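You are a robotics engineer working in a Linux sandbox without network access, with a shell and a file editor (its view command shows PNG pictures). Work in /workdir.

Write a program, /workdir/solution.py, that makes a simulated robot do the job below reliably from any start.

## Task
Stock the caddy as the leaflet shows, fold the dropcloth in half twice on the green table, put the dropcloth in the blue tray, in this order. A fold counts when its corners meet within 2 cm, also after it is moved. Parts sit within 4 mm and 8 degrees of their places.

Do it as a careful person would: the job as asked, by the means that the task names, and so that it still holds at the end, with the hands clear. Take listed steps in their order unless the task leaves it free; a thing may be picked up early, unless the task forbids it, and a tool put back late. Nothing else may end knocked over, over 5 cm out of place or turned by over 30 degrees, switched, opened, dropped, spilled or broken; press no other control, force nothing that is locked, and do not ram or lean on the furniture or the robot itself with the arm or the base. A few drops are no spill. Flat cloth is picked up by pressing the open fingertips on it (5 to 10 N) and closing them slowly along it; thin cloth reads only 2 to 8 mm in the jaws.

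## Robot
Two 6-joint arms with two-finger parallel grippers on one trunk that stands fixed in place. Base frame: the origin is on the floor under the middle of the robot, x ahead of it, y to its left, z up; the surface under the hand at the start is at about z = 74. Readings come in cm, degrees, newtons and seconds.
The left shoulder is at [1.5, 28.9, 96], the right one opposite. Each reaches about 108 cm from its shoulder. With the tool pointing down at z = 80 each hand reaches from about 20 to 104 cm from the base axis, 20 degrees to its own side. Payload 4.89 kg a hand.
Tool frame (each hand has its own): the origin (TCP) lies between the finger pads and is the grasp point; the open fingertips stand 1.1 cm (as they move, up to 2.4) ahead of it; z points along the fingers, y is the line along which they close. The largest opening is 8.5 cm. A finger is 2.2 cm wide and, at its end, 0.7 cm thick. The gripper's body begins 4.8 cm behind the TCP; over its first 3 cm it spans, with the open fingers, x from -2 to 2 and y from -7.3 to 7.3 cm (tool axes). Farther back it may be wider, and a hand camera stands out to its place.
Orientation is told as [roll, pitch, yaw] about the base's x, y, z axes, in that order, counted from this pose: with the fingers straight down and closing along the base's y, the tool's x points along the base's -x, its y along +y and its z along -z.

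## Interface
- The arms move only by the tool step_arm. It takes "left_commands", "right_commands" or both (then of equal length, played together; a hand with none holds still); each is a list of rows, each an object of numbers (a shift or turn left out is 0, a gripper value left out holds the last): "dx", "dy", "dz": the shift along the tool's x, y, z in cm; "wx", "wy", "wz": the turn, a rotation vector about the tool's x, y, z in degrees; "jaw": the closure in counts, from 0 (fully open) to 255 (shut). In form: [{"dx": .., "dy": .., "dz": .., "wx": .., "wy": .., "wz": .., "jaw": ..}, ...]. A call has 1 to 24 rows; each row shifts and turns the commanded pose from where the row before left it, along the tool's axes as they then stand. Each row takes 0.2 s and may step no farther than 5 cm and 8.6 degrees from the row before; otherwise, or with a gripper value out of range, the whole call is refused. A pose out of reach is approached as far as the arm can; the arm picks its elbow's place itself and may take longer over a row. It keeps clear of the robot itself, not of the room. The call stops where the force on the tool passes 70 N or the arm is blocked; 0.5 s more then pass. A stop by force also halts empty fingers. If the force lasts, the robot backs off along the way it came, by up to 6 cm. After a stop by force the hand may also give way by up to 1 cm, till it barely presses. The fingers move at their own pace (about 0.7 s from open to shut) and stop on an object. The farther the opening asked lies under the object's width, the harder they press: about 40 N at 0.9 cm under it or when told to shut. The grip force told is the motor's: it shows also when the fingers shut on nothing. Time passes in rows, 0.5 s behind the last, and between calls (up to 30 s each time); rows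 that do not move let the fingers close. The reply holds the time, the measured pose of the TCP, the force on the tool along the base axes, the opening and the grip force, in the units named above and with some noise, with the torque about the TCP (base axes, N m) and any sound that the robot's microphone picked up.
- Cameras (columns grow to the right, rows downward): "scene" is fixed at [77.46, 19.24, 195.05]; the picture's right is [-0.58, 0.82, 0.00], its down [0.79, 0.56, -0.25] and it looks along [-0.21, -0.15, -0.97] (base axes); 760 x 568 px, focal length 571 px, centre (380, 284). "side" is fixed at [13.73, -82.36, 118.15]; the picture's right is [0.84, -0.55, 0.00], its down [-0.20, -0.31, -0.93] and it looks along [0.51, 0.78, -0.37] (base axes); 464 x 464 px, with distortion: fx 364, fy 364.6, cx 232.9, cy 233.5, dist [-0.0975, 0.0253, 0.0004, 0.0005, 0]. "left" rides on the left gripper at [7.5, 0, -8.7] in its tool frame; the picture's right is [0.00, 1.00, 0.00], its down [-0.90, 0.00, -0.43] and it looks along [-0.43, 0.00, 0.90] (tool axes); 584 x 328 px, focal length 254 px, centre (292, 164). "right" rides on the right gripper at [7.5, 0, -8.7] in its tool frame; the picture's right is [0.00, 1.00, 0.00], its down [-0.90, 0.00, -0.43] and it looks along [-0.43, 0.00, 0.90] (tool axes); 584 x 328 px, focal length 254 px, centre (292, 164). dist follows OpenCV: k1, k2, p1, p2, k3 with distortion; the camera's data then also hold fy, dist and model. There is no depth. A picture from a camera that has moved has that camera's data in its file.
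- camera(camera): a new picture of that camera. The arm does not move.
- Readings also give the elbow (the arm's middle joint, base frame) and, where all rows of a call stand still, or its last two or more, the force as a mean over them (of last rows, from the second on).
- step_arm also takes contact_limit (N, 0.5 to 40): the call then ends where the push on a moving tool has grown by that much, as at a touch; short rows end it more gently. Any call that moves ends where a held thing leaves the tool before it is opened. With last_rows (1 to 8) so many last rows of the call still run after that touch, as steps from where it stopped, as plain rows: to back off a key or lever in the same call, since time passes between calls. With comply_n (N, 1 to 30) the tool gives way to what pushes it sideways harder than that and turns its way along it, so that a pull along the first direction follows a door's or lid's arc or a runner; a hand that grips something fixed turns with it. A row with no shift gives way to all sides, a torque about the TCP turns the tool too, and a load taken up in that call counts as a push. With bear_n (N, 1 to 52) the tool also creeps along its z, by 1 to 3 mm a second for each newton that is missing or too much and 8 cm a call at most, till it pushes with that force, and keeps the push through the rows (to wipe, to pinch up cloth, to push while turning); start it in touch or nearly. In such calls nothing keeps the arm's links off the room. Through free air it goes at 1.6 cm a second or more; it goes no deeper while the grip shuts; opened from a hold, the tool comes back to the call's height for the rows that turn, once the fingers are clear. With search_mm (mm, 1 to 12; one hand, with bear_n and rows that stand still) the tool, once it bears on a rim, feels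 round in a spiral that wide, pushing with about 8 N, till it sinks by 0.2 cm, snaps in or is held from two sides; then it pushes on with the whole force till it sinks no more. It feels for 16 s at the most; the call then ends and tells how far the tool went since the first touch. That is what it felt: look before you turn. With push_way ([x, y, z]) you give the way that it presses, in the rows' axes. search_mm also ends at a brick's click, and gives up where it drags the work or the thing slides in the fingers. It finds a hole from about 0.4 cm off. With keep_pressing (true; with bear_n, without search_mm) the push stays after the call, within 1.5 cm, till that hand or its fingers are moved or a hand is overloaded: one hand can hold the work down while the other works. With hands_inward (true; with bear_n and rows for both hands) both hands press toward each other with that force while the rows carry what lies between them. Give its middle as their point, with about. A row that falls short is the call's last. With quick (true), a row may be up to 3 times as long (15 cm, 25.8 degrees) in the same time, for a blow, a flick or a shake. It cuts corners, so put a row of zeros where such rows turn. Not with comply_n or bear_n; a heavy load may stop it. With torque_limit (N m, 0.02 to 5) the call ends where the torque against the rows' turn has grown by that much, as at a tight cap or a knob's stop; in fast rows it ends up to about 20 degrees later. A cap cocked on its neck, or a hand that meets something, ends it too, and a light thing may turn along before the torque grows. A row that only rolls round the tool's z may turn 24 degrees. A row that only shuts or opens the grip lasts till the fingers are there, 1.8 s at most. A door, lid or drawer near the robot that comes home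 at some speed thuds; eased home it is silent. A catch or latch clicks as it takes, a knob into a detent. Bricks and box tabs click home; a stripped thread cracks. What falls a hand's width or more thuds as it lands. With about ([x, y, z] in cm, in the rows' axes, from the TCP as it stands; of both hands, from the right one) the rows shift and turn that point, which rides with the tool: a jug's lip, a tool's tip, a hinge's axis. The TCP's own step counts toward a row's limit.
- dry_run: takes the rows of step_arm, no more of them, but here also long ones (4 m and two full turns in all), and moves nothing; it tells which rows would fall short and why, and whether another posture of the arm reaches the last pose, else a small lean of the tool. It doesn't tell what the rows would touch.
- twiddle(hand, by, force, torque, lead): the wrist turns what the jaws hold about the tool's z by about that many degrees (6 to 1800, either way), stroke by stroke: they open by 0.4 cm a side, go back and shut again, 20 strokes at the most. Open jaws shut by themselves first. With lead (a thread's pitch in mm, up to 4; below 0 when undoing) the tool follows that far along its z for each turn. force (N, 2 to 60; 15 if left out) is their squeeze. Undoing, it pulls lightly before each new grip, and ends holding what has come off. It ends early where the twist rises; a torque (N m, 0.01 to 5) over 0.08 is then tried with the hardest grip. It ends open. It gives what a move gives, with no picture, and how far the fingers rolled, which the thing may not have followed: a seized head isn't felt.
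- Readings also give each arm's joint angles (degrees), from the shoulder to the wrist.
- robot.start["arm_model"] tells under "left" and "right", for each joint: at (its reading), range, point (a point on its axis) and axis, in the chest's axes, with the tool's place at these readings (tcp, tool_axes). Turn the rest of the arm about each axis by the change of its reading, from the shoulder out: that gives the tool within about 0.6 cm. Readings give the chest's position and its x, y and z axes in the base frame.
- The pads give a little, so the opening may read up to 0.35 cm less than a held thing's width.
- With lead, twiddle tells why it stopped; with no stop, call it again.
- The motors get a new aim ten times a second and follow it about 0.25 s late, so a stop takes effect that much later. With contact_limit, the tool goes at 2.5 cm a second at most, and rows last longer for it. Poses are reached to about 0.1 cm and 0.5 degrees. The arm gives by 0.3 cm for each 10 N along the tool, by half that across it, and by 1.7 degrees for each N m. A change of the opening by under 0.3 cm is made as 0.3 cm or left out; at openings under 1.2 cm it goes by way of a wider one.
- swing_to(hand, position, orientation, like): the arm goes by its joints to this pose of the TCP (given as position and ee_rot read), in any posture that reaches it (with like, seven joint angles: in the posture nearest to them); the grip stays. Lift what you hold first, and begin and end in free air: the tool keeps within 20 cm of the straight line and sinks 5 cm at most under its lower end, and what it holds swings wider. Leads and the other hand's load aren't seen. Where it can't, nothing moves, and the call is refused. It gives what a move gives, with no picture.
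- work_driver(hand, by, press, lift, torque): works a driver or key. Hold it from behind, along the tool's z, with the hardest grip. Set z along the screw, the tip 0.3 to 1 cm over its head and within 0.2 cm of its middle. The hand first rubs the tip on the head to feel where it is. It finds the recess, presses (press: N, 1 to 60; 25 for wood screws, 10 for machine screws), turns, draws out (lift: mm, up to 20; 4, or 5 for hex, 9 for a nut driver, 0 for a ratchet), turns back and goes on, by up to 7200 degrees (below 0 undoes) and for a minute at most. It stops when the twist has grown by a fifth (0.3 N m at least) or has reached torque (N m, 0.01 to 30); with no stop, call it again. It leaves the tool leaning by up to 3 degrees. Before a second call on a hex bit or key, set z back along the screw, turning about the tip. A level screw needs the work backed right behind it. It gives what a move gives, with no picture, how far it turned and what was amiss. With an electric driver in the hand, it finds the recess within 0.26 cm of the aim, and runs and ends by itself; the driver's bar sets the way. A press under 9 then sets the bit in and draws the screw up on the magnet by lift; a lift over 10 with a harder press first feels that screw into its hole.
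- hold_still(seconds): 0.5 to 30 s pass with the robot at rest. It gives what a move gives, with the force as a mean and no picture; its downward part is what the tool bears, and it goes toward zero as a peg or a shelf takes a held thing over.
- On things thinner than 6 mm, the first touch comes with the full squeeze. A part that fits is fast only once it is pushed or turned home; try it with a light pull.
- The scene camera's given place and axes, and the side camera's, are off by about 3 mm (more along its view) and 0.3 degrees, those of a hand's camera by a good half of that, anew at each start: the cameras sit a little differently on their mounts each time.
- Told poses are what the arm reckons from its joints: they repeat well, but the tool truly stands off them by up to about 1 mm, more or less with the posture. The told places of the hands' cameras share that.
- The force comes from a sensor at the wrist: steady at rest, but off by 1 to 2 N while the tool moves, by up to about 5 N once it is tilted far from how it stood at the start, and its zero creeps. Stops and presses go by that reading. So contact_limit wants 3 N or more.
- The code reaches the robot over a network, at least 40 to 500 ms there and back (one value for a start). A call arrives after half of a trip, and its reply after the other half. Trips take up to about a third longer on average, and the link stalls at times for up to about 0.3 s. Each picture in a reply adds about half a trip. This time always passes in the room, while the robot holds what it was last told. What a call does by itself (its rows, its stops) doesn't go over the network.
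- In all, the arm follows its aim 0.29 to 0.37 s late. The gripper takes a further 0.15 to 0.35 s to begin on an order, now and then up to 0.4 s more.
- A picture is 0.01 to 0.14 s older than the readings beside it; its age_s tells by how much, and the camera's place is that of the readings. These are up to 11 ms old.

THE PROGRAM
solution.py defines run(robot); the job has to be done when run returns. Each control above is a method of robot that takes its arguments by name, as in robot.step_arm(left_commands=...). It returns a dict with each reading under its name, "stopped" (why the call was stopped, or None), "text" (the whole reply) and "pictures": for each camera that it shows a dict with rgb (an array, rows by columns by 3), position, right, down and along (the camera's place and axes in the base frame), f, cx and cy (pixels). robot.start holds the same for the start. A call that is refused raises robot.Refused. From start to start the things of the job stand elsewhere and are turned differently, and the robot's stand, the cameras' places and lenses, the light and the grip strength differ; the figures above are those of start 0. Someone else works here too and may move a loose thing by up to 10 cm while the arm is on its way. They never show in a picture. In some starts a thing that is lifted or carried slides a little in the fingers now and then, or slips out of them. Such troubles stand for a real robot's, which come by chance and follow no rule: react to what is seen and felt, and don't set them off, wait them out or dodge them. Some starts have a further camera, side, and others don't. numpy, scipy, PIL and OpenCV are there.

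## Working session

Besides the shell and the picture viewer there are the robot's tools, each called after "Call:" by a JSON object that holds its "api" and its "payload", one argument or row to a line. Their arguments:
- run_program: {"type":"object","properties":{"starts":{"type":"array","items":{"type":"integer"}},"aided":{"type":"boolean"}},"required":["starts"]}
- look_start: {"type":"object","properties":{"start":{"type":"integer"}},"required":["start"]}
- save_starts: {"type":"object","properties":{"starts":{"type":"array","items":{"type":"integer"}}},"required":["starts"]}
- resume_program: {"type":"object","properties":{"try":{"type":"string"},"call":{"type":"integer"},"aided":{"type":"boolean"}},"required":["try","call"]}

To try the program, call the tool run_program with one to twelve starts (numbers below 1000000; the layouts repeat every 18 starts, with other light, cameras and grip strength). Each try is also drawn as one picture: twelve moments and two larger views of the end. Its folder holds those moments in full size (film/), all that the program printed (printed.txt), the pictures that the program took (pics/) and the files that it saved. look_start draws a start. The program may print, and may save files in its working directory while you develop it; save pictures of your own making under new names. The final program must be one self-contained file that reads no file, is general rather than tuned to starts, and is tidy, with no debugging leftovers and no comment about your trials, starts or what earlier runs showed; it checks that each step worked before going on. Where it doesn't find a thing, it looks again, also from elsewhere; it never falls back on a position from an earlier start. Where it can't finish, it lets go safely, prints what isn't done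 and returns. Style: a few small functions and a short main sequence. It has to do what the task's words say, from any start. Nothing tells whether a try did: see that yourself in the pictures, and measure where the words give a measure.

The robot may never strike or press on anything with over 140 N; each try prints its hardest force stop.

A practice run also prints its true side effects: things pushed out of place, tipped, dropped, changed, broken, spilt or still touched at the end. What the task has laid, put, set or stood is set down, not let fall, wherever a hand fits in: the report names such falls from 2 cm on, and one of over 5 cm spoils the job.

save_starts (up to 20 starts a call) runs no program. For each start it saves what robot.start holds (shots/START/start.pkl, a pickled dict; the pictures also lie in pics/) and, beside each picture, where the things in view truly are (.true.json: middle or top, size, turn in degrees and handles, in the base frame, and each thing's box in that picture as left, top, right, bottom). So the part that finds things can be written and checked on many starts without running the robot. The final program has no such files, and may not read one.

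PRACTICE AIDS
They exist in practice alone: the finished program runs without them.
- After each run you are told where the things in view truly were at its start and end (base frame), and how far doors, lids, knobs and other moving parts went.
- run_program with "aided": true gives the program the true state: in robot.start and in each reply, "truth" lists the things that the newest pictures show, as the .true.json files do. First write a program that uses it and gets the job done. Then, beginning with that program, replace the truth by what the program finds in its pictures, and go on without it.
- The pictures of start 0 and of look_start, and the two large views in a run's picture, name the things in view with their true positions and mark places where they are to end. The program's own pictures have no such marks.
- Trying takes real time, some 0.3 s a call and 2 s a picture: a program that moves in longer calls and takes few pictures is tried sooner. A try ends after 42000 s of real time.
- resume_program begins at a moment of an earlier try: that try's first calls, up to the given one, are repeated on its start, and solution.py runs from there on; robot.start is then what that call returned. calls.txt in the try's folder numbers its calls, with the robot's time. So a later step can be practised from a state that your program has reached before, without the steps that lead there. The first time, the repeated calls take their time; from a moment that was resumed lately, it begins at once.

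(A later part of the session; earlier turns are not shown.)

```bash
cd /workdir; ls; wc -l src/*.py; cat /tmp/bash_jobs.1000/5f36afeb09d6/stdout | tail -40
```

```text
base.py
build.py
dev.py
ds.py
dv.py
err.pkl
lay.py
lay2.py
layouts.pkl
mont.py
old_p6_v2.py
old_p6_v3.py
old_p6_v4.py
pics
plan.py
runs
shots
solution.py
src
start0
t1.py
t10.py
t11.py
t12.py
t13.py
t14.py
t15.py
t16.py
t17.py
t18.py
t19.py
t2.py
t20.py
t21.py
t22.py
t23.py
t24.py
t25.py
t26.py
t27.py
t28.py
t29.py
t3.py
t4.py
t5.py
t6.py
t7.py
t8.py
t9.py
v
vis.py
x1.py
x2.py
x3.py
xc.py
  272 src/p1_core.py
  151 src/p2_vision.py
  169 src/p3_parts.py
  354 src/p4_stock.py
  151 src/p5_sheet.py
  413 src/p6_cloth.py
    8 src/p9_main.py
 1518 total
forearm 0.19787446056506397 6.8107050767637105 4.186761911375015
42 T T T TT T T T T 33
43 Tfffff T T TT T T T TT 26
44 TT T T TT T T T T 23
45 T T T TT T T T T 17
46 T T T TT T T T T 30
47 Tfff T T TTf TT T T T 29
48 T T T TT T T T T 27
49 fff T T TT T T T T 26
50 T T T TT T T TT T 30
51 T T T TT T T T T 26
52 Tf T T TT T T T T 21
53 T T T TT T T T T 28
54 fff T T TT T T T T 25
55 T T T TT T T T T 34
56 T T T TT T T T T 27
57 Tfff T T TT T T T T 29
58 Tfffff T T TT T T T T 26
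59 ff T T TT T T T T 31
60 T T T TT T T T T 28
61 Tff T T TT T T T T 29
62 T T T TT T T T T 30
63 T T T TT T T T T 28
64 T T T TT T T T T 29
65 TTT T T TTf T T T TT 29
```

```bash
cd /workdir; cat src/p1_core.py
```

```text
"""Stock the paint caddy, fold the dropcloth twice and lay it in the blue tray.

Lengths are in cm, angles in degrees and forces in N. Places are in the base frame.
"""
from collections import namedtuple
from itertools import product

import cv2
import numpy as np
from scipy.spatial.transform import Rotation

HANDS = LEFT, RIGHT = "left", "right"
SIDE = {LEFT: 1, RIGHT: -1}
SHOULDER = {LEFT: np.array([6.0, 42.0]), RIGHT: np.array([6.0, -42.0])}
TABLE = 74.0
CAMERA_MOUNT = np.array([7.5, 0.0, -8.8])


class Setback(Exception):
    """A step did not work out; it may be tried again."""


class Unfinished(Exception):
    """A step of the job could not be done."""


# ---------------------------------------------------------------- geometry

Pose = namedtuple("Pose", "place axes")
Solid = namedtuple("Solid", "xy yaw half radius bottom top lean", defaults=[0])


def vec(*values):
    return np.hstack(values).astype(float)


def norm(vectors):
    return np.linalg.norm(vectors, axis=-1)


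def unit(vectors):
    return vectors / np.maximum(norm(vectors), 1e-9)[..., None]


def wrap(angle, period=360):
    return (angle + period / 2) % period - period / 2


def heading(direction):
    return np.degrees(np.arctan2(direction[1], direction[0]))


def toward(angle):
    return vec(np.cos(np.radians(angle)), np.sin(np.radians(angle)))


def turn(rotation_vector):
    return Rotation.from_rotvec(rotation_vector, degrees=True).as_matrix()


def spin(yaw):
    return turn([0, 0, yaw])


def tool_axes(yaw=0, pitch=0, roll=0):
    """Axes of a tool that points down at zero angles."""
    return spin(yaw) @ turn([0, pitch, 0]) @ turn([roll, 0, 0]) @ np.diag([-1.0, 1.0, -1.0])


def turn_between(axes, other):
    return Rotation.from_matrix(axes.T @ other).as_rotvec(degrees=True)


def compose(outer, inner):
    return Pose(outer.place + outer.axes @ inner.place, outer.axes @ inner.axes)


def relative(origin, pose):
    return Pose(origin.axes.T @ (pose.place - origin.place), origin.axes.T @ pose.axes)


def shifted(pose, shift):
    return Pose(pose.place + shift, pose.axes)


def at_height(pose, z):
    return Pose(vec(pose.place[:2], z), pose.axes)


def between(start, end, share):
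    return Pose(start.place + (end.place - start.place) * share,
                start.axes @ turn(turn_between(start.axes, end.axes) * share))


def spread_out(pose, points):
    """Points given in a pose's own frame, in the base frame."""
    return pose.place + points @ pose.axes.T


def placed(points, xy, yaw, z=0.0):
    return points @ spin(yaw).T + vec(xy, z)


def gap(points, solids):
    """Distance from each point to the nearest upright rounded box, negative inside one."""
    nearest = np.full(points.shape[:-1], 99.0)
    for solid in solids:
        offset = points[..., :2] - solid.xy - (points[..., 2:] - solid.bottom) * (solid.lean, 0)
        beyond = np.abs(offset @ spin(solid.yaw)[:2, :2]) - solid.half
        side = norm(np.maximum(beyond, 0)) + np.minimum(beyond.max(-1), 0) - solid.radius
        height = np.maximum(points[..., 2] - solid.top, solid.bottom - points[..., 2])
        nearest = np.minimum(nearest, np.maximum(side, height))
    return nearest


def ring(radius, z, x=0.0, y=0.0, count=48):
    """A level circle as edge pieces, each a point and its neighbour along the edge."""
    angle = np.linspace(0, 2 * np.pi, count, endpoint=False)[:, None] + [0, 0.01]
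    return np.stack([x + radius * np.cos(angle), y + radius * np.sin(angle), z + 0 * angle], -1)


def line(start, end, spacing=0.4):
    """A straight edge as edge pieces."""
    start, end = vec(*start), vec(*end)
    count = max(2, round(norm(end - start) / spacing))
    share = np.linspace(0, 1, count + 2)[1:-1, None] + [0, 0.001]
    return start + share[..., None] * (end - start)


def frame(half_x, half_y, z, x=0.0, y=0.0):
    """A level rectangle as edge pieces."""
    corners = [(x + i * half_x, y + j * half_y, z) for i, j in ((1, 1), (-1, 1), (-1, -1), (1, -1))]
    return np.concatenate([line(corners[k - 1], corners[k]) for k in range(4)])


# ---------------------------------------------------------------- the gripper's shape

def fingertip(width):
    """How far the fingertips stand ahead of the TCP at this opening."""
    return float(np.interp(width, [0, 1.8, 3.1, 4.5, 5.8, 7.2, 8.5], [2.47, 2.47, 2.38, 2.24, 1.97, 1.6, 1.13]))


def finger_sections(width):
    """Corners of cross-sections through both fingers, in the tool frame."""
    tip, inner, knuckle = fingertip(width), width / 2, 6.3 + 0.14 * width
    sections = [(tip, 1.1, inner, inner + 0.75), (tip - 0.7, 1.1, inner, inner + 1.35),
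                (tip - 2.2, 1.1, inner, inner + 1.35), (tip - 3.8, 1.1, inner, inner + 1.35),
                (tip - 4.7, 1.9, inner, inner + 3.1), (-4.8, 1.9, 0.7, (inner + 3.1 + knuckle) / 2),
                (-6.7, 1.9, 0, knuckle), (-9.6, 1.9, 0, knuckle)]
    return np.array([[[(x, side * y, z) for x in (-half, half) for y in (near, far)]
                      for z, half, near, far in sections] for side in (-1, 1)])


def hand_points(width):
    """Points on the outside of the gripper, its camera and the wrist, in the tool frame."""
    corners = finger_sections(width).reshape(-1, 4, 3)
    fingers = [(corners[:, i] + corners[:, j]) / 2 for i in range(4) for j in range(i, 4)]
    wrist = [ring(4.3, z, count=12)[:, 0] for z in (-8, -12, -16, -20, -25, -30)]
    camera = list(product((-5.3, 6, 8, 10), (-2.2, 0, 2.2), (-8, -12)))
    return np.concatenate(fingers + wrist + [camera])


def forearm_room(hand, tool, solids):
    """How far the forearm's end keeps from the solids; it comes down low when the tool leans outward."""
    wrist = tool.place - 24.2 * tool.axes[:, 2]
    out = wrist[:2] - SHOULDER[hand]
    across = vec(toward(heading(out) + SIDE[hand] * np.degrees(np.arcsin(min(1, 13.4 / norm(out)))) + 90), 0)
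    joint = wrist - 10 * unit(np.cross(tool.axes[:, 2], across))
    return gap(joint + across * SIDE[hand] * vec(-4, 1, 6, 11, 16)[:, None], solids).min() - 6.5


# ---------------------------------------------------------------- moving

def row_between(start, end):
    step = vec(relative(start, end).place, turn_between(start.axes, end.axes))
    return dict(zip(("dx", "dy", "dz", "wx", "wy", "wz"), step.tolist()))


def jaw_counts(width):
    return int(np.clip(round((8.52 - width) / 0.0334), 0, 255))


class Arms:
    """Both arms, with the poses they were last told and their latest readings."""

    def __init__(self, robot):
        self.robot, self.reading = robot, robot.start
        self.aim = {hand: self.pose(hand) for hand in (LEFT, RIGHT)}
        self.camera_error = {hand: np.zeros(6) for hand in (LEFT, RIGHT)}

    def pose(self, hand):
        return Pose(vec(*self.reading[hand + "_position"]), tool_axes(*self.reading[hand + "_ee_rot"][::-1]))

    def width(self, hand):
        return self.reading[hand + "_grip_width"]

    def squeeze(self, hand):
        return self.reading[hand + "_grip_force"]

    def force(self, hand):
        return vec(*self.reading[hand + "_ft_force"])

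    def look(self, hand):
        data = self.robot.camera(camera=hand)["pictures"][hand]
        return Picture(data, self.pose(hand), self.width(hand)).correct(self.camera_error[hand])

    def reaches(self, ways):
        """Whether the hands can pass through their lists of poses."""
        rows = {hand + "_commands": [row_between(*pair) for pair in zip([self.aim[hand]] + way, way)]
                for hand, way in ways.items()}
        try:
            return "short" not in self.robot.dry_run(**rows)["text"]
        except self.robot.Refused:
            return False

    def send(self, rows, **options):
        self.reading = self.robot.step_arm(**{hand + "_commands": rows[hand] for hand in rows}, **options)
        note(self.reading, rows, options)

    def follow(self, ways, step=4.5, width=None, **options):
        """Move the hands together through their lists of poses; tells whether they got to the end."""
        if not self.reaches(ways):
            raise Setback("a pose is out of reach")
        tracks = {hand: [self.aim[hand]] for hand in ways}
        for leg, stride in enumerate(np.broadcast_to(step, len(next(iter(ways.values()))))):
            ends = {hand: (tracks[hand][-1], way[leg]) for hand, way in ways.items()}
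            count = 1 + int(max(max(norm(b.place - a.place) / stride, norm(turn_between(a.axes, b.axes)) / 8)
                                for a, b in ends.values()))
            for hand in ways:
                tracks[hand] += [between(*ends[hand], (k + 1) / count) for k in range(count)]
        for first in range(1, len(next(iter(tracks.values()))), 24):
            pieces = {hand: [self.aim[hand]] + track[first:first + 24] for hand, track in tracks.items()}
            jaw = {} if width is None else {"jaw": jaw_counts(width)}
            self.send({hand: [row_between(*pair) | jaw for pair in zip(piece, piece[1:])]
                       for hand, piece in pieces.items()}, **options)
            if not all([self.arrived(hand, piece[-1]) for hand, piece in pieces.items()]):
                return False
        return True

    def arrived(self, hand, aim):
        """Bring the hand's aim up to date after a call, and tell whether the hand got there."""
        pose = self.pose(hand)
        miss = max(norm(pose.place - aim.place), norm(turn_between(pose.axes, aim.axes)) / 4)
        failed = bool(self.reading["stopped"]) or miss > 1.2
        self.aim[hand] = pose if failed or (miss > 0.2 and norm(self.force(hand)) < 2.5) else aim
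        return not failed

    def go(self, ways, **options):
        """Like follow, for moves that nothing should stop."""
        if not self.follow(ways, **options):
            raise Setback(self.reading["stopped"] or "a move fell short")

    def move(self, hand, *poses, **options):
        self.go({hand: list(poses)}, **options)

    def feel(self, hand, *poses, limit=6, step=0.45):
        """Move slowly and stop at a touch; tells whether the way was free."""
        return self.follow({hand: list(poses)}, step=step, contact_limit=limit)

    def grip(self, hands, width):
        self.send({hand: [{"jaw": jaw_counts(width)}] for hand in hands})

    def view(self, hand, eye, yaw=0, pitch=15, width=None):
        """A picture from eye, or from as near to it as the arm reaches."""
        for lean, back in ((0, 0), (12, 0), (24, 2), (24, 8), (36, 14)):
            axes = tool_axes(yaw, pitch - lean)
            pose = Pose(vec(*eye) - (back, 0, 0) - axes @ CAMERA_MOUNT, axes)
            if self.reaches({hand: [pose]}):
                self.move(hand, pose, width=width)
                break
        return self.look(hand)
```

```bash
cd /workdir; cat src/p6_cloth.py
```

```text
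# ---------------------------------------------------------------- holding the cloth

OPENING = 5.5
Pinch = namedtuple("Pinch", "xy inward axes opening drift")
V = dict(force1=8, force2=8, force3=10, w1=5.5, w2=5.5, w3=6.5, tilt=45, flat_tilt=45, land=1.8, drag=4, inset=1.8)


def lane(bench):
    """The y of the middle of the free table between the caddy and the tray."""
    return min((bench.caddy[1] + 13.6 + corners_of(bench.tray)[:, 1].min()) / 2, bench.caddy[1] + 41)


def obstacles(bench):
    return bench.solids()[1:] + [bench.tray]


def has_room(arms, bench, ways):
    """Whether the hands keep clear of the table, of the things on it and of each other on their ways."""
    outside, solids = hand_points(5), obstacles(bench)
    for leg, share in product(range(len(next(iter(ways.values())))), (0.25, 0.5, 0.75, 1)):
        tools = {hand: between(([arms.aim[hand]] + way)[leg], way[leg], share) for hand, way in ways.items()}
        hands = np.array([spread_out(tool, outside) for tool in tools.values()])
        if (gap(hands, solids).min() < 0.5 or hands[:, outside[:, 2] < -2, 2].min() < TABLE + 0.5
                or min(forearm_room(hand, tool, solids) for hand, tool in tools.items()) < 0.5
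                or (len(hands) > 1 and norm(hands[0][:, None] - hands[1]).min() < 4)):
            return False
    return True


def lies_clear(bench, end, direction, length, width):
    """Whether cloth of this size that reaches back from a place would lie on the free table."""
    border = placed(frame(length / 2, width / 2, TABLE + 1, -length / 2)[:, 0], end, heading(direction))
    return gap(border, obstacles(bench)).min() > 0.8 and border[:, 0].min() > bench.corner[0] + 1


def look_down(arms, targets, height):
    """Pictures of the table around a target for each hand."""
    ways = {}
    for hand, xy in targets.items():
        rise(arms, hand)
        for pitch in (15, 5, -5, -15, -25, -35):
            axes = tool_axes(0, pitch)
            pose = Pose(vec(xy - (height * np.tan(np.radians(13 - pitch)), 0), TABLE + height) - axes @ CAMERA_MOUNT, axes)
            if arms.reaches({hand: [pose]}):
                ways[hand] = [pose]
                break
    if ways:
        arms.go(ways, width=1.5)
    return [arms.look(hand) for hand in targets]


def park(arms, bench, hand):
    """Take a hand out of the other one's way."""
    rise(arms, hand)
    arms.move(hand, Pose(vec(42, lane(bench) + SIDE[hand] * 50, 112), tool_axes()))


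def find_tray(arms, bench):
    pictures, tray = [], None
    for shift in ((0, 0), (-10, 0), (14, 0), (0, 12), (0, -12)):
        pictures += look_down(arms, {LEFT: (tray.xy if tray else bench.corner + (28, 100)) + shift}, 45)
        tray = see_tray(pictures, bench)
        if tray and np.abs(tray.half - (14.9, 10.9)).max() < 0.6:
            bench.tray = tray._replace(half=tray.half - 0.6)
            note("tray", tray)
            return
    raise Unfinished("the blue tray was not found")


def look_at_cloth(arms, bench):
    """The cloth's outline, from as many views as it takes to see all of it."""
    pictures, sheet = [], None
    centre = vec(bench.caddy[0] + 8, lane(bench))
    for shift in ((0, 0), (12, 0), (-11, 0), (0, 14), (0, -14)):
        pictures += look_down(arms, {hand: centre + shift + (0, SIDE[hand] * 15) for hand in HANDS}, 50)
        sheet = see_cloth(pictures, bench)
        if sheet and sheet.whole:
            break
    if sheet is None:
        raise Unfinished("the cloth is not on the table")
    note("sheet", sheet.area, sheet.whole, [(tip.xy, tip.flaw) for tip in sheet.tips if tip.flaw < 1.2], truth(arms, "seen") is None)
    return sheet


def look_at_tips(arms, bench, hand, place):
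    """The tips of the cloth around a place, as seen by one hand while the other one holds it."""
    sheet = see_cloth(look_down(arms, {hand: place}, 42), bench)
    if sheet is None:
        raise Setback("the cloth does not lie where it was drawn")
    note("sheet", sheet.area, sheet.whole, [(tip.xy, tip.flaw) for tip in sheet.tips if tip.flaw < 1.2], truth(arms, "seen") is None)
    return sheet.tips


def fingertips_of(arms, hand):
    """The place of a hand's shut fingertips, and their height over the table."""
    point = spread_out(arms.aim[hand], vec(0, 0, fingertip(0)))
    return point[:2], point[2] - TABLE


def fingertips_at(xy, height, axes, opening=0.0):
    """The tool pose with the fingertips' lowest edge at this height over the table."""
    return Pose(vec(xy, TABLE + height + 1.1 * abs(axes[2, 0])) - axes[:, 2] * fingertip(opening), axes)


def tipped(axes, swing):
    """Tool axes with the fingers swung toward a level direction, by as many degrees as that is long."""
    return turn([swing[1], -swing[0], 0]) @ axes


def reaching(hand, xy, height, axes):
    """Like fingertips_at, but with the fingers swung outward as far as the arm needs to get there."""
    out = xy - SHOULDER[hand]
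    for lean in range(0, 50, 3):
        cos, sin = toward(lean)
        if np.hypot(norm(out) - 26.7 * sin - 10 * cos, TABLE + height - 96 + 26.7 * cos - 10 * sin) < 80:
            break
    return fingertips_at(xy, height, tipped(axes, unit(out) * lean))


def pinch_at(xy, inward, near, opening=OPENING, drift=0):
    """A pinch that closes along a direction; of its two possible yaws it has the one nearer to near."""
    return Pinch(xy, inward, tool_axes(near + wrap(heading(inward) - 90 - near, 180)), opening, drift)


def pinch_tip(tip, near):
    return pinch_at(tip.xy + tip.inward * (1.4 + OPENING / 2), tip.inward, near)


def kept(arms, hand, yaw):
    """The hold that a hand has already, as a pinch."""
    return Pinch(fingertips_of(arms, hand)[0], vec(0, 0), tool_axes(yaw), 0, 0)


def approach(pinch):
    low = fingertips_at(pinch.xy, 0, pinch.axes, pinch.opening)
    return [shifted(low, (0, 0, height)) for height in (13, 3, 1.5, 0)]


def holds_cloth(arms, hand):
    return 0.08 < arms.width(hand) < 2.5 and arms.squeeze(hand) > 2


def in_turn(stages):
    return {hand: [stage[hand] for stage in stages] for hand in stages[0]}


class Hold:
    """Pinches of one or both hands that carry the cloth as one, and the swing that they are to give it."""

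    def __init__(self, pinches, swing, rise=0):
        self.pinches, self.swing = pinches, swing
        ends = [pinch.xy + pinch.inward * pinch.opening * pinch.drift for pinch in pinches.values()]
        self.middle, self.span = np.mean(ends, axis=0), np.hypot(norm(ends[0] - ends[-1]), rise)
        self.sides = {hand: unit(end - self.middle) / 2 for hand, end in zip(pinches, ends)}

    def at(self, xy, height, share=1, tilt=(0, 0)):
        """The hands' poses with the middle between their fingertips at a place, after a share of the swing."""
        swing = spin(self.swing * share)
        return {hand: reaching(hand, xy + swing[:2, :2] @ self.sides[hand] * (self.span - 0.4), height, tipped(swing @ pinch.axes, tilt))
                for hand, pinch in self.pinches.items()}

    def lifting(self, xy, height):
        """Stages that lift the cloth and swing it to hang at a place."""
        return [self.at(self.middle + (xy - self.middle) * share, height * rise, share)
                for share, rise in ((0, 0.5), (0.3, 0.9), (0.65, 1), (1, 1))]

    def laying(self, end, direction, length, drag, tilt, floor=0.0):
        """Stages that lift the cloth till this length of it hangs free, and stages that lay it down behind the fingertips."""
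        return (self.lifting(end - direction * (length + drag + 2), floor + length + 3),
                [self.at(end - direction * back, floor + V["land"] + height, 1, -direction * tilt * share)
                 for back, height, share in ((7, 4.5, 0.8), (1.5, 0.7, 1), (0, 0, 1))])

    def ways(self, arms, stages):
        """The hands' ways down to their pinches and on through the stages."""
        return {hand: (approach(pinch)[::3] if pinch.opening else [arms.aim[hand]] * 2) + [stage[hand] for stage in stages]
                for hand, pinch in self.pinches.items()}


def nudge(arms, rows):
    """Play rows as they are, and keep the aims up to date."""
    arms.send(rows)
    for hand in rows:
        shift = sum(vec(0, row.get("dy", 0), row.get("dz", 0)) for row in rows[hand])
        arms.aim[hand] = arms.pose(hand) if arms.reading["stopped"] else compose(arms.aim[hand], Pose(shift, np.eye(3)))


def closing_rows(pinch, opening):
    """Rows that shut the fingers slowly with their tips kept on the table."""
    widths = [*np.arange(opening, 1.3, -0.45), 0]
    way = -np.sign(pinch.axes[:2, 1] @ pinch.inward) * pinch.drift
    shifts = [{"dy": way * (after - before), "dz": fingertip(before) - fingertip(after)} for before, after in zip(widths, widths[1:])]
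    return [shift | {"jaw": jaw_counts(width)} for shift, width in zip([{}] + shifts + [{}] * 2, widths[1:] + [0] * 3)]


def take_hold(arms, pinches, force):
    """Press the open fingertips on the cloth and gather it between them."""
    opening = next(iter(pinches.values())).opening
    ways = {hand: approach(pinch) for hand, pinch in pinches.items()}
    arms.go({hand: way[:3] for hand, way in ways.items()}, step=(4.5, 3.5, 1.6), width=opening)
    if V.get("pics"): [arms.look(hand) for hand in pinches]
    idle = {hand: arms.force(hand)[2] for hand in pinches}
    arms.follow({hand: way[3:] for hand, way in ways.items()}, step=0.35, contact_limit=force + 4)
    for _ in range(6):
        lack = {hand: force + idle[hand] - arms.force(hand)[2] for hand in pinches}
        if max(map(abs, lack.values())) < 2.5:
            break
        nudge(arms, {hand: [{"dz": 0.03 * lack[hand]}, {}, {}] for hand in pinches})
    for _ in range(3):
        nudge(arms, {hand: closing_rows(pinch, opening) for hand, pinch in pinches.items()})
        opening = min(map(arms.width, pinches))
        if not arms.reading["stopped"]:
            break
    arms.follow({hand: [shifted(arms.aim[hand], vec(pinch.inward * 2 * pinch.drift, 2.5))] for hand, pinch in pinches.items()}, step=1)
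    note("PINCH", [(hand[0], pinch.xy, pinch.inward, arms.width(hand), arms.squeeze(hand)) for hand, pinch in pinches.items()])
    if V.get("pics"): [arms.look(hand) for hand in pinches]; truth(arms, "pinched")


def let_go_of_cloth(arms, hands):
    note("RELEASE", [(hand[0], *fingertips_of(arms, hand), arms.width(hand)) for hand in hands])
    if V.get("pics"): [arms.look(hand) for hand in hands]; truth(arms, "held")
    arms.grip(hands, 3.2)
    out = {hand: shifted(arms.aim[hand], (0, 0, 1.2) - 3.5 * arms.aim[hand].axes[:, 2]) for hand in hands}
    arms.go({hand: [out[hand], shifted(out[hand], (0, 0, 13))] for hand in hands}, step=(1, 4), width=4.5)


def handle(arms, bench, plans, force=8):
    """Pinch the cloth, lift it and lay it down by the first plan that has room and is in reach; returns that plan."""
    for plan in plans:
        hold, lifting, laying = plan[:3]
        ways = hold.ways(arms, lifting + laying)
        if has_room(arms, bench, ways) and arms.reaches(ways):
            break
    else:
        raise Setback("there is no room to handle the cloth")
    note("PLAN", plans.__name__, [pinch.xy for pinch in hold.pinches.values()], hold.swing, hold.span, plan[3:], [pose.place for pose in laying[-1].values()])
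    take_hold(arms, {hand: pinch for hand, pinch in hold.pinches.items() if pinch.opening}, force)
    for stages, step in ((lifting, 3.8), (laying, [3, 2, 1][:len(laying)]), ([], 0)):
        if not all(holds_cloth(arms, hand) for hand in hold.pinches):
            raise Setback("the cloth is not in the fingers")
        if stages:
            arms.go(in_turn(stages), step=step)
        if stages is lifting: [arms.look(hand) for hand in list(hold.pinches)[:2 if V.get("pics") else 1]]; truth(arms, "hung")
    return plan


def put_down(arms, bench):
    """After a setback: lay whatever the hands still hold of the cloth on the free table."""
    hands = [hand for hand in HANDS if holds_cloth(arms, hand)]
    for hand in set(HANDS) - set(hands):
        arms.grip([hand], 3.2)
        park(arms, bench, hand)
    if hands:
        hold = Hold({hand: kept(arms, hand, heading(arms.aim[hand].axes[:, 1]) - 90) for hand in hands}, 0)
        height = max(14, *(fingertips_of(arms, hand)[1] for hand in hands))
        middle = vec(bench.caddy[0] + 10, lane(bench))
        arms.go(in_turn([hold.at(hold.middle, height), hold.at(middle - (6, 0), height), hold.at(middle + (10, 0), 7)]), step=3)
        let_go_of_cloth(arms, hands)


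# ---------------------------------------------------------------- opening the cloth

def trailing_plans(bench, sheet):
    """Ways for the left hand to hang the cloth from a tip and draw it over the table, so that its lowest corner trails."""
    for tip, inset in product(sorted(sheet.tips, key=lambda tip: -tip.quality), (0, 5)):
        start, end = bench.caddy[:2] + (inset - 6, 22 + inset), bench.caddy[:2] + (38, 58)
        pinch = pinch_tip(tip, -30)
        hold = Hold({LEFT: pinch}, heading(end - start) - heading(pinch.axes[:, 1]))
        laying = [hold.at(end + (start - end) * share, height) for share, height in ((0.17, 19), (0, 17), (0, 15))]
        yield hold, hold.lifting(start, 58), laying, end + 42 * unit(start - end)


def stretching_plans(arms, bench, tips):
    """Ways for the right hand to take the trailing corner, and for both to lay the cloth so that the next corners trail."""
    holder, height = fingertips_of(arms, LEFT)
    pinch = pinch_tip(max(tips, key=lambda tip: norm(tip.xy - holder)), -45)
    swing = 90 - heading(holder - pinch.xy)
    hold = Hold({LEFT: kept(arms, LEFT, -swing), RIGHT: pinch}, swing, height)
    for near, far in ((-9, 29), (-5, 29), (-1, 29), (-5, 25)):
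        start, end = bench.caddy[:2] + (near, 39), bench.caddy[:2] + (far, 39)
        yield hold, hold.lifting(start, 40), [hold.at(start + (2, 0), 33), hold.at(end - (4, 0), 8), hold.at(end, 6)]


def spreading_plans(arms, bench, tips):
    """Ways for the left hand to take the other end of the right hand's short edge, and for both to lay the cloth flat."""
    holder, height = fingertips_of(arms, RIGHT)
    corners = [tip for tip in tips if tip.flaw < 1.2 and 23 < norm(tip.xy - holder) < 36 and tip.xy[0] < holder[0] - 8]
    if not corners:
        raise Setback("the next corner does not show")
    pinch = pinch_tip(min(corners, key=lambda tip: tip.flaw), 90)
    hang = CLOTH_LENGTH - 6
    for (short, tilt), far, facing, side in product(((0, V["flat_tilt"]), (0, 0), (4, 0), (8, 0)), (38, 35, 32, 29, 26), (0, 7, 14, -7), range(36, 50, 2)):
        end, direction = bench.caddy[:2] + (far, side), toward(facing)
        if lies_clear(bench, end + 4 * direction, direction, hang + 4 - short, CLOTH_WIDTH):
            swing = wrap(facing + 90 - heading(pinch.xy - holder))
            hold = Hold({LEFT: pinch, RIGHT: kept(arms, RIGHT, 0)}, swing, height)
            lifting, laying = hold.laying(end, direction, hang - short, 2, tilt, short)
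            yield hold, lifting, laying, direction, end, short, tilt


def open_out(arms, bench, sheet):
    """Get hold of two corners of a short edge and lay the cloth flat; returns the direction in which it was laid."""
    park(arms, bench, RIGHT)
    tail = handle(arms, bench, trailing_plans(bench, sheet))[3]
    handle(arms, bench, stretching_plans(arms, bench, look_at_tips(arms, bench, RIGHT, tail)))
    let_go_of_cloth(arms, [LEFT])
    tips = look_at_tips(arms, bench, LEFT, fingertips_of(arms, RIGHT)[0] + (-24, 18))
    direction = handle(arms, bench, spreading_plans(arms, bench, tips))[3]
    V["pics"] = 1
    let_go_of_cloth(arms, HANDS)
    return direction


# ---------------------------------------------------------------- folding the cloth

def first_fold_line(sheet, direction):
    """The middles of the long edges, left and right, measured from the corners that trailed; None unless that half lies flat."""
    for hem in find_hems(sheet):
        if hem.corners == 2 and hem.inward @ direction > 0.8 and abs(norm(hem.left - hem.right) - CLOTH_WIDTH) < 1.5:
            runs = [max((straight_run(sheet.outline, corner, side) - corner for side in (1, -1)), key=lambda run: run @ hem.inward)
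                    for corner in (hem.left, hem.right)]
            note("hem", hem, runs)
            if all(norm(run) > 28 and unit(run) @ hem.inward > 0.99 for run in runs):
                return [corner + hem.inward * CLOTH_LENGTH / 2 + (unit(run) - hem.inward * (unit(run) @ hem.inward)) * CLOTH_LENGTH / 2
                        for corner, run in zip((hem.left, hem.right), runs)]
    return None


def folding_plans(bench, ends, insets, length, opening, choices):
    """Ways to pinch both ends of a fold line, hang the cloth doubled from it and lay it down.

    Each choice holds the swing, the hands' yaws, the heading in which the cloth is laid and where its middle comes to lie.
    """
    along, hang = unit(ends[0] - ends[1]), (length - opening) / 2
    for (swing, yaws, facing, middle), tilt in product(choices, (V["tilt"], V["tilt"] * 0.65)):
        direction, across = toward(facing), toward(heading(along) - 90)
        hold = Hold({hand: pinch_at(end - SIDE[hand] * inset * along, across, yaw, opening)
                     for hand, end, inset, yaw in zip(HANDS, ends, insets, yaws)}, swing - heading(across))
        end = middle + direction * (hang - length / 4)
        if lies_clear(bench, end + 3 * direction, direction, hang + 5 + V["drag"], norm(ends[0] - ends[1]) + 1):
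            yield hold, *hold.laying(end, direction, hang, V["drag"], tilt), direction, end, tilt


def fold_lengthwise(arms, bench, ends):
    """Make the first fold; it comes to lie on the left."""
    x = np.clip(52, bench.caddy[0] + 7, bench.caddy[0] + 13)
    choices = [(swing, (-swing, -swing), 90, vec(x + shift, bench.caddy[1] + side))
               for shift, side, swing in product((0, -3, 3), (37, 35), (-90, 90))]
    handle(arms, bench, folding_plans(bench, ends, (V["inset"],) * 2, CLOTH_LENGTH, V["w1"], choices), V["force1"])
    let_go_of_cloth(arms, HANDS)


def sides_of(sheet):
    """The corners of a folded cloth: near right and near left, far right and far left."""
    corners, misfit = fit_rectangle(sheet.outline)
    note("rectangle", corners, norm(corners - np.roll(corners, 1, 0)), misfit)
    pairs = corners[np.argsort(corners[:, 0])].reshape(2, 2, 2)
    return np.array([pair[np.argsort(pair[:, 1])] for pair in pairs])


def fold_across(arms, bench, sheet):
    """Make the second fold; returns the direction in which it comes to lie."""
    x = np.clip(50, bench.caddy[0] + 5, bench.caddy[0] + 12)
    choices = [(0, (-90, 90), facing, vec(x + shift, lane(bench) + side)) for shift, side, facing in product((0, 4, 8), (3, 0), (0, 180))]
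    plans = folding_plans(bench, sides_of(sheet).mean(0)[::-1], (V["inset"] + 0.7, V["inset"]), CLOTH_WIDTH, V["w2"], choices)
    direction = handle(arms, bench, plans, V["force2"])[3]
    let_go_of_cloth(arms, HANDS)
    return direction


def carrying_plans(bench, sheet, side, tail, into_tray):
    """Ways for the left hand to lift the folded cloth by the middle of one side and lay it in the tray."""
    corners = sides_of(sheet)
    middles = np.concatenate([corners.mean(0), corners.mean(1)])
    edge, other = middles[(middles @ side).argmax()], middles[(middles @ side).argmin()]
    inward, length = unit(other - edge), norm(other - edge)
    hang = length - tail - V["w3"]
    way = inward if tail > 0 else -inward
    for near, flip, tilt in product((-45, 135), (0, 180), (32, 20)):
        pinch = pinch_at(edge + inward * (tail + V["w3"] / 2), inward, near, V["w3"], 0.5)
        swing = wrap(wrap(bench.tray.yaw + 90 * (length < 20.5) - heading(way), 180) + flip) if into_tray else 0
        hold, direction = Hold({LEFT: pinch}, swing), toward(heading(way) + swing)
        end = (bench.tray.xy if into_tray else vec(np.clip(50, bench.caddy[0] + 7, bench.caddy[0] + 12), lane(bench) + 1)) + direction * (hang - length / 2)
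        lifting, laying = hold.laying(end, direction, hang + 1, 1, tilt, 0.6 * into_tray)
        if into_tray:
            lifting = hold.lifting(end - direction * (hang + 2), hang + 11)
            laying = [hold.at(end - direction * (hang + 2), hang + 4)] + laying
        yield hold, lifting, laying, direction, end, tilt


def carry(arms, bench, sheet, side, tail, into_tray):
    park(arms, bench, RIGHT)
    handle(arms, bench, carrying_plans(bench, sheet, side, tail, into_tray), V["force3"])
    let_go_of_cloth(arms, [LEFT])


def fold_once(arms, bench):
    direction = None
    for _ in range(V.get("tries", 4)):
        sheet = look_at_cloth(arms, bench)
        try:
            ends = direction is not None and first_fold_line(sheet, direction)
            if ends:
                return fold_lengthwise(arms, bench, ends)
            V["pics"] = 0
            direction = None
            direction = open_out(arms, bench, sheet)
        except Setback as setback:
            print(f"opening the cloth: {setback}")
            direction = None
            put_down(arms, bench)
    raise Unfinished("the cloth could not be opened")
```

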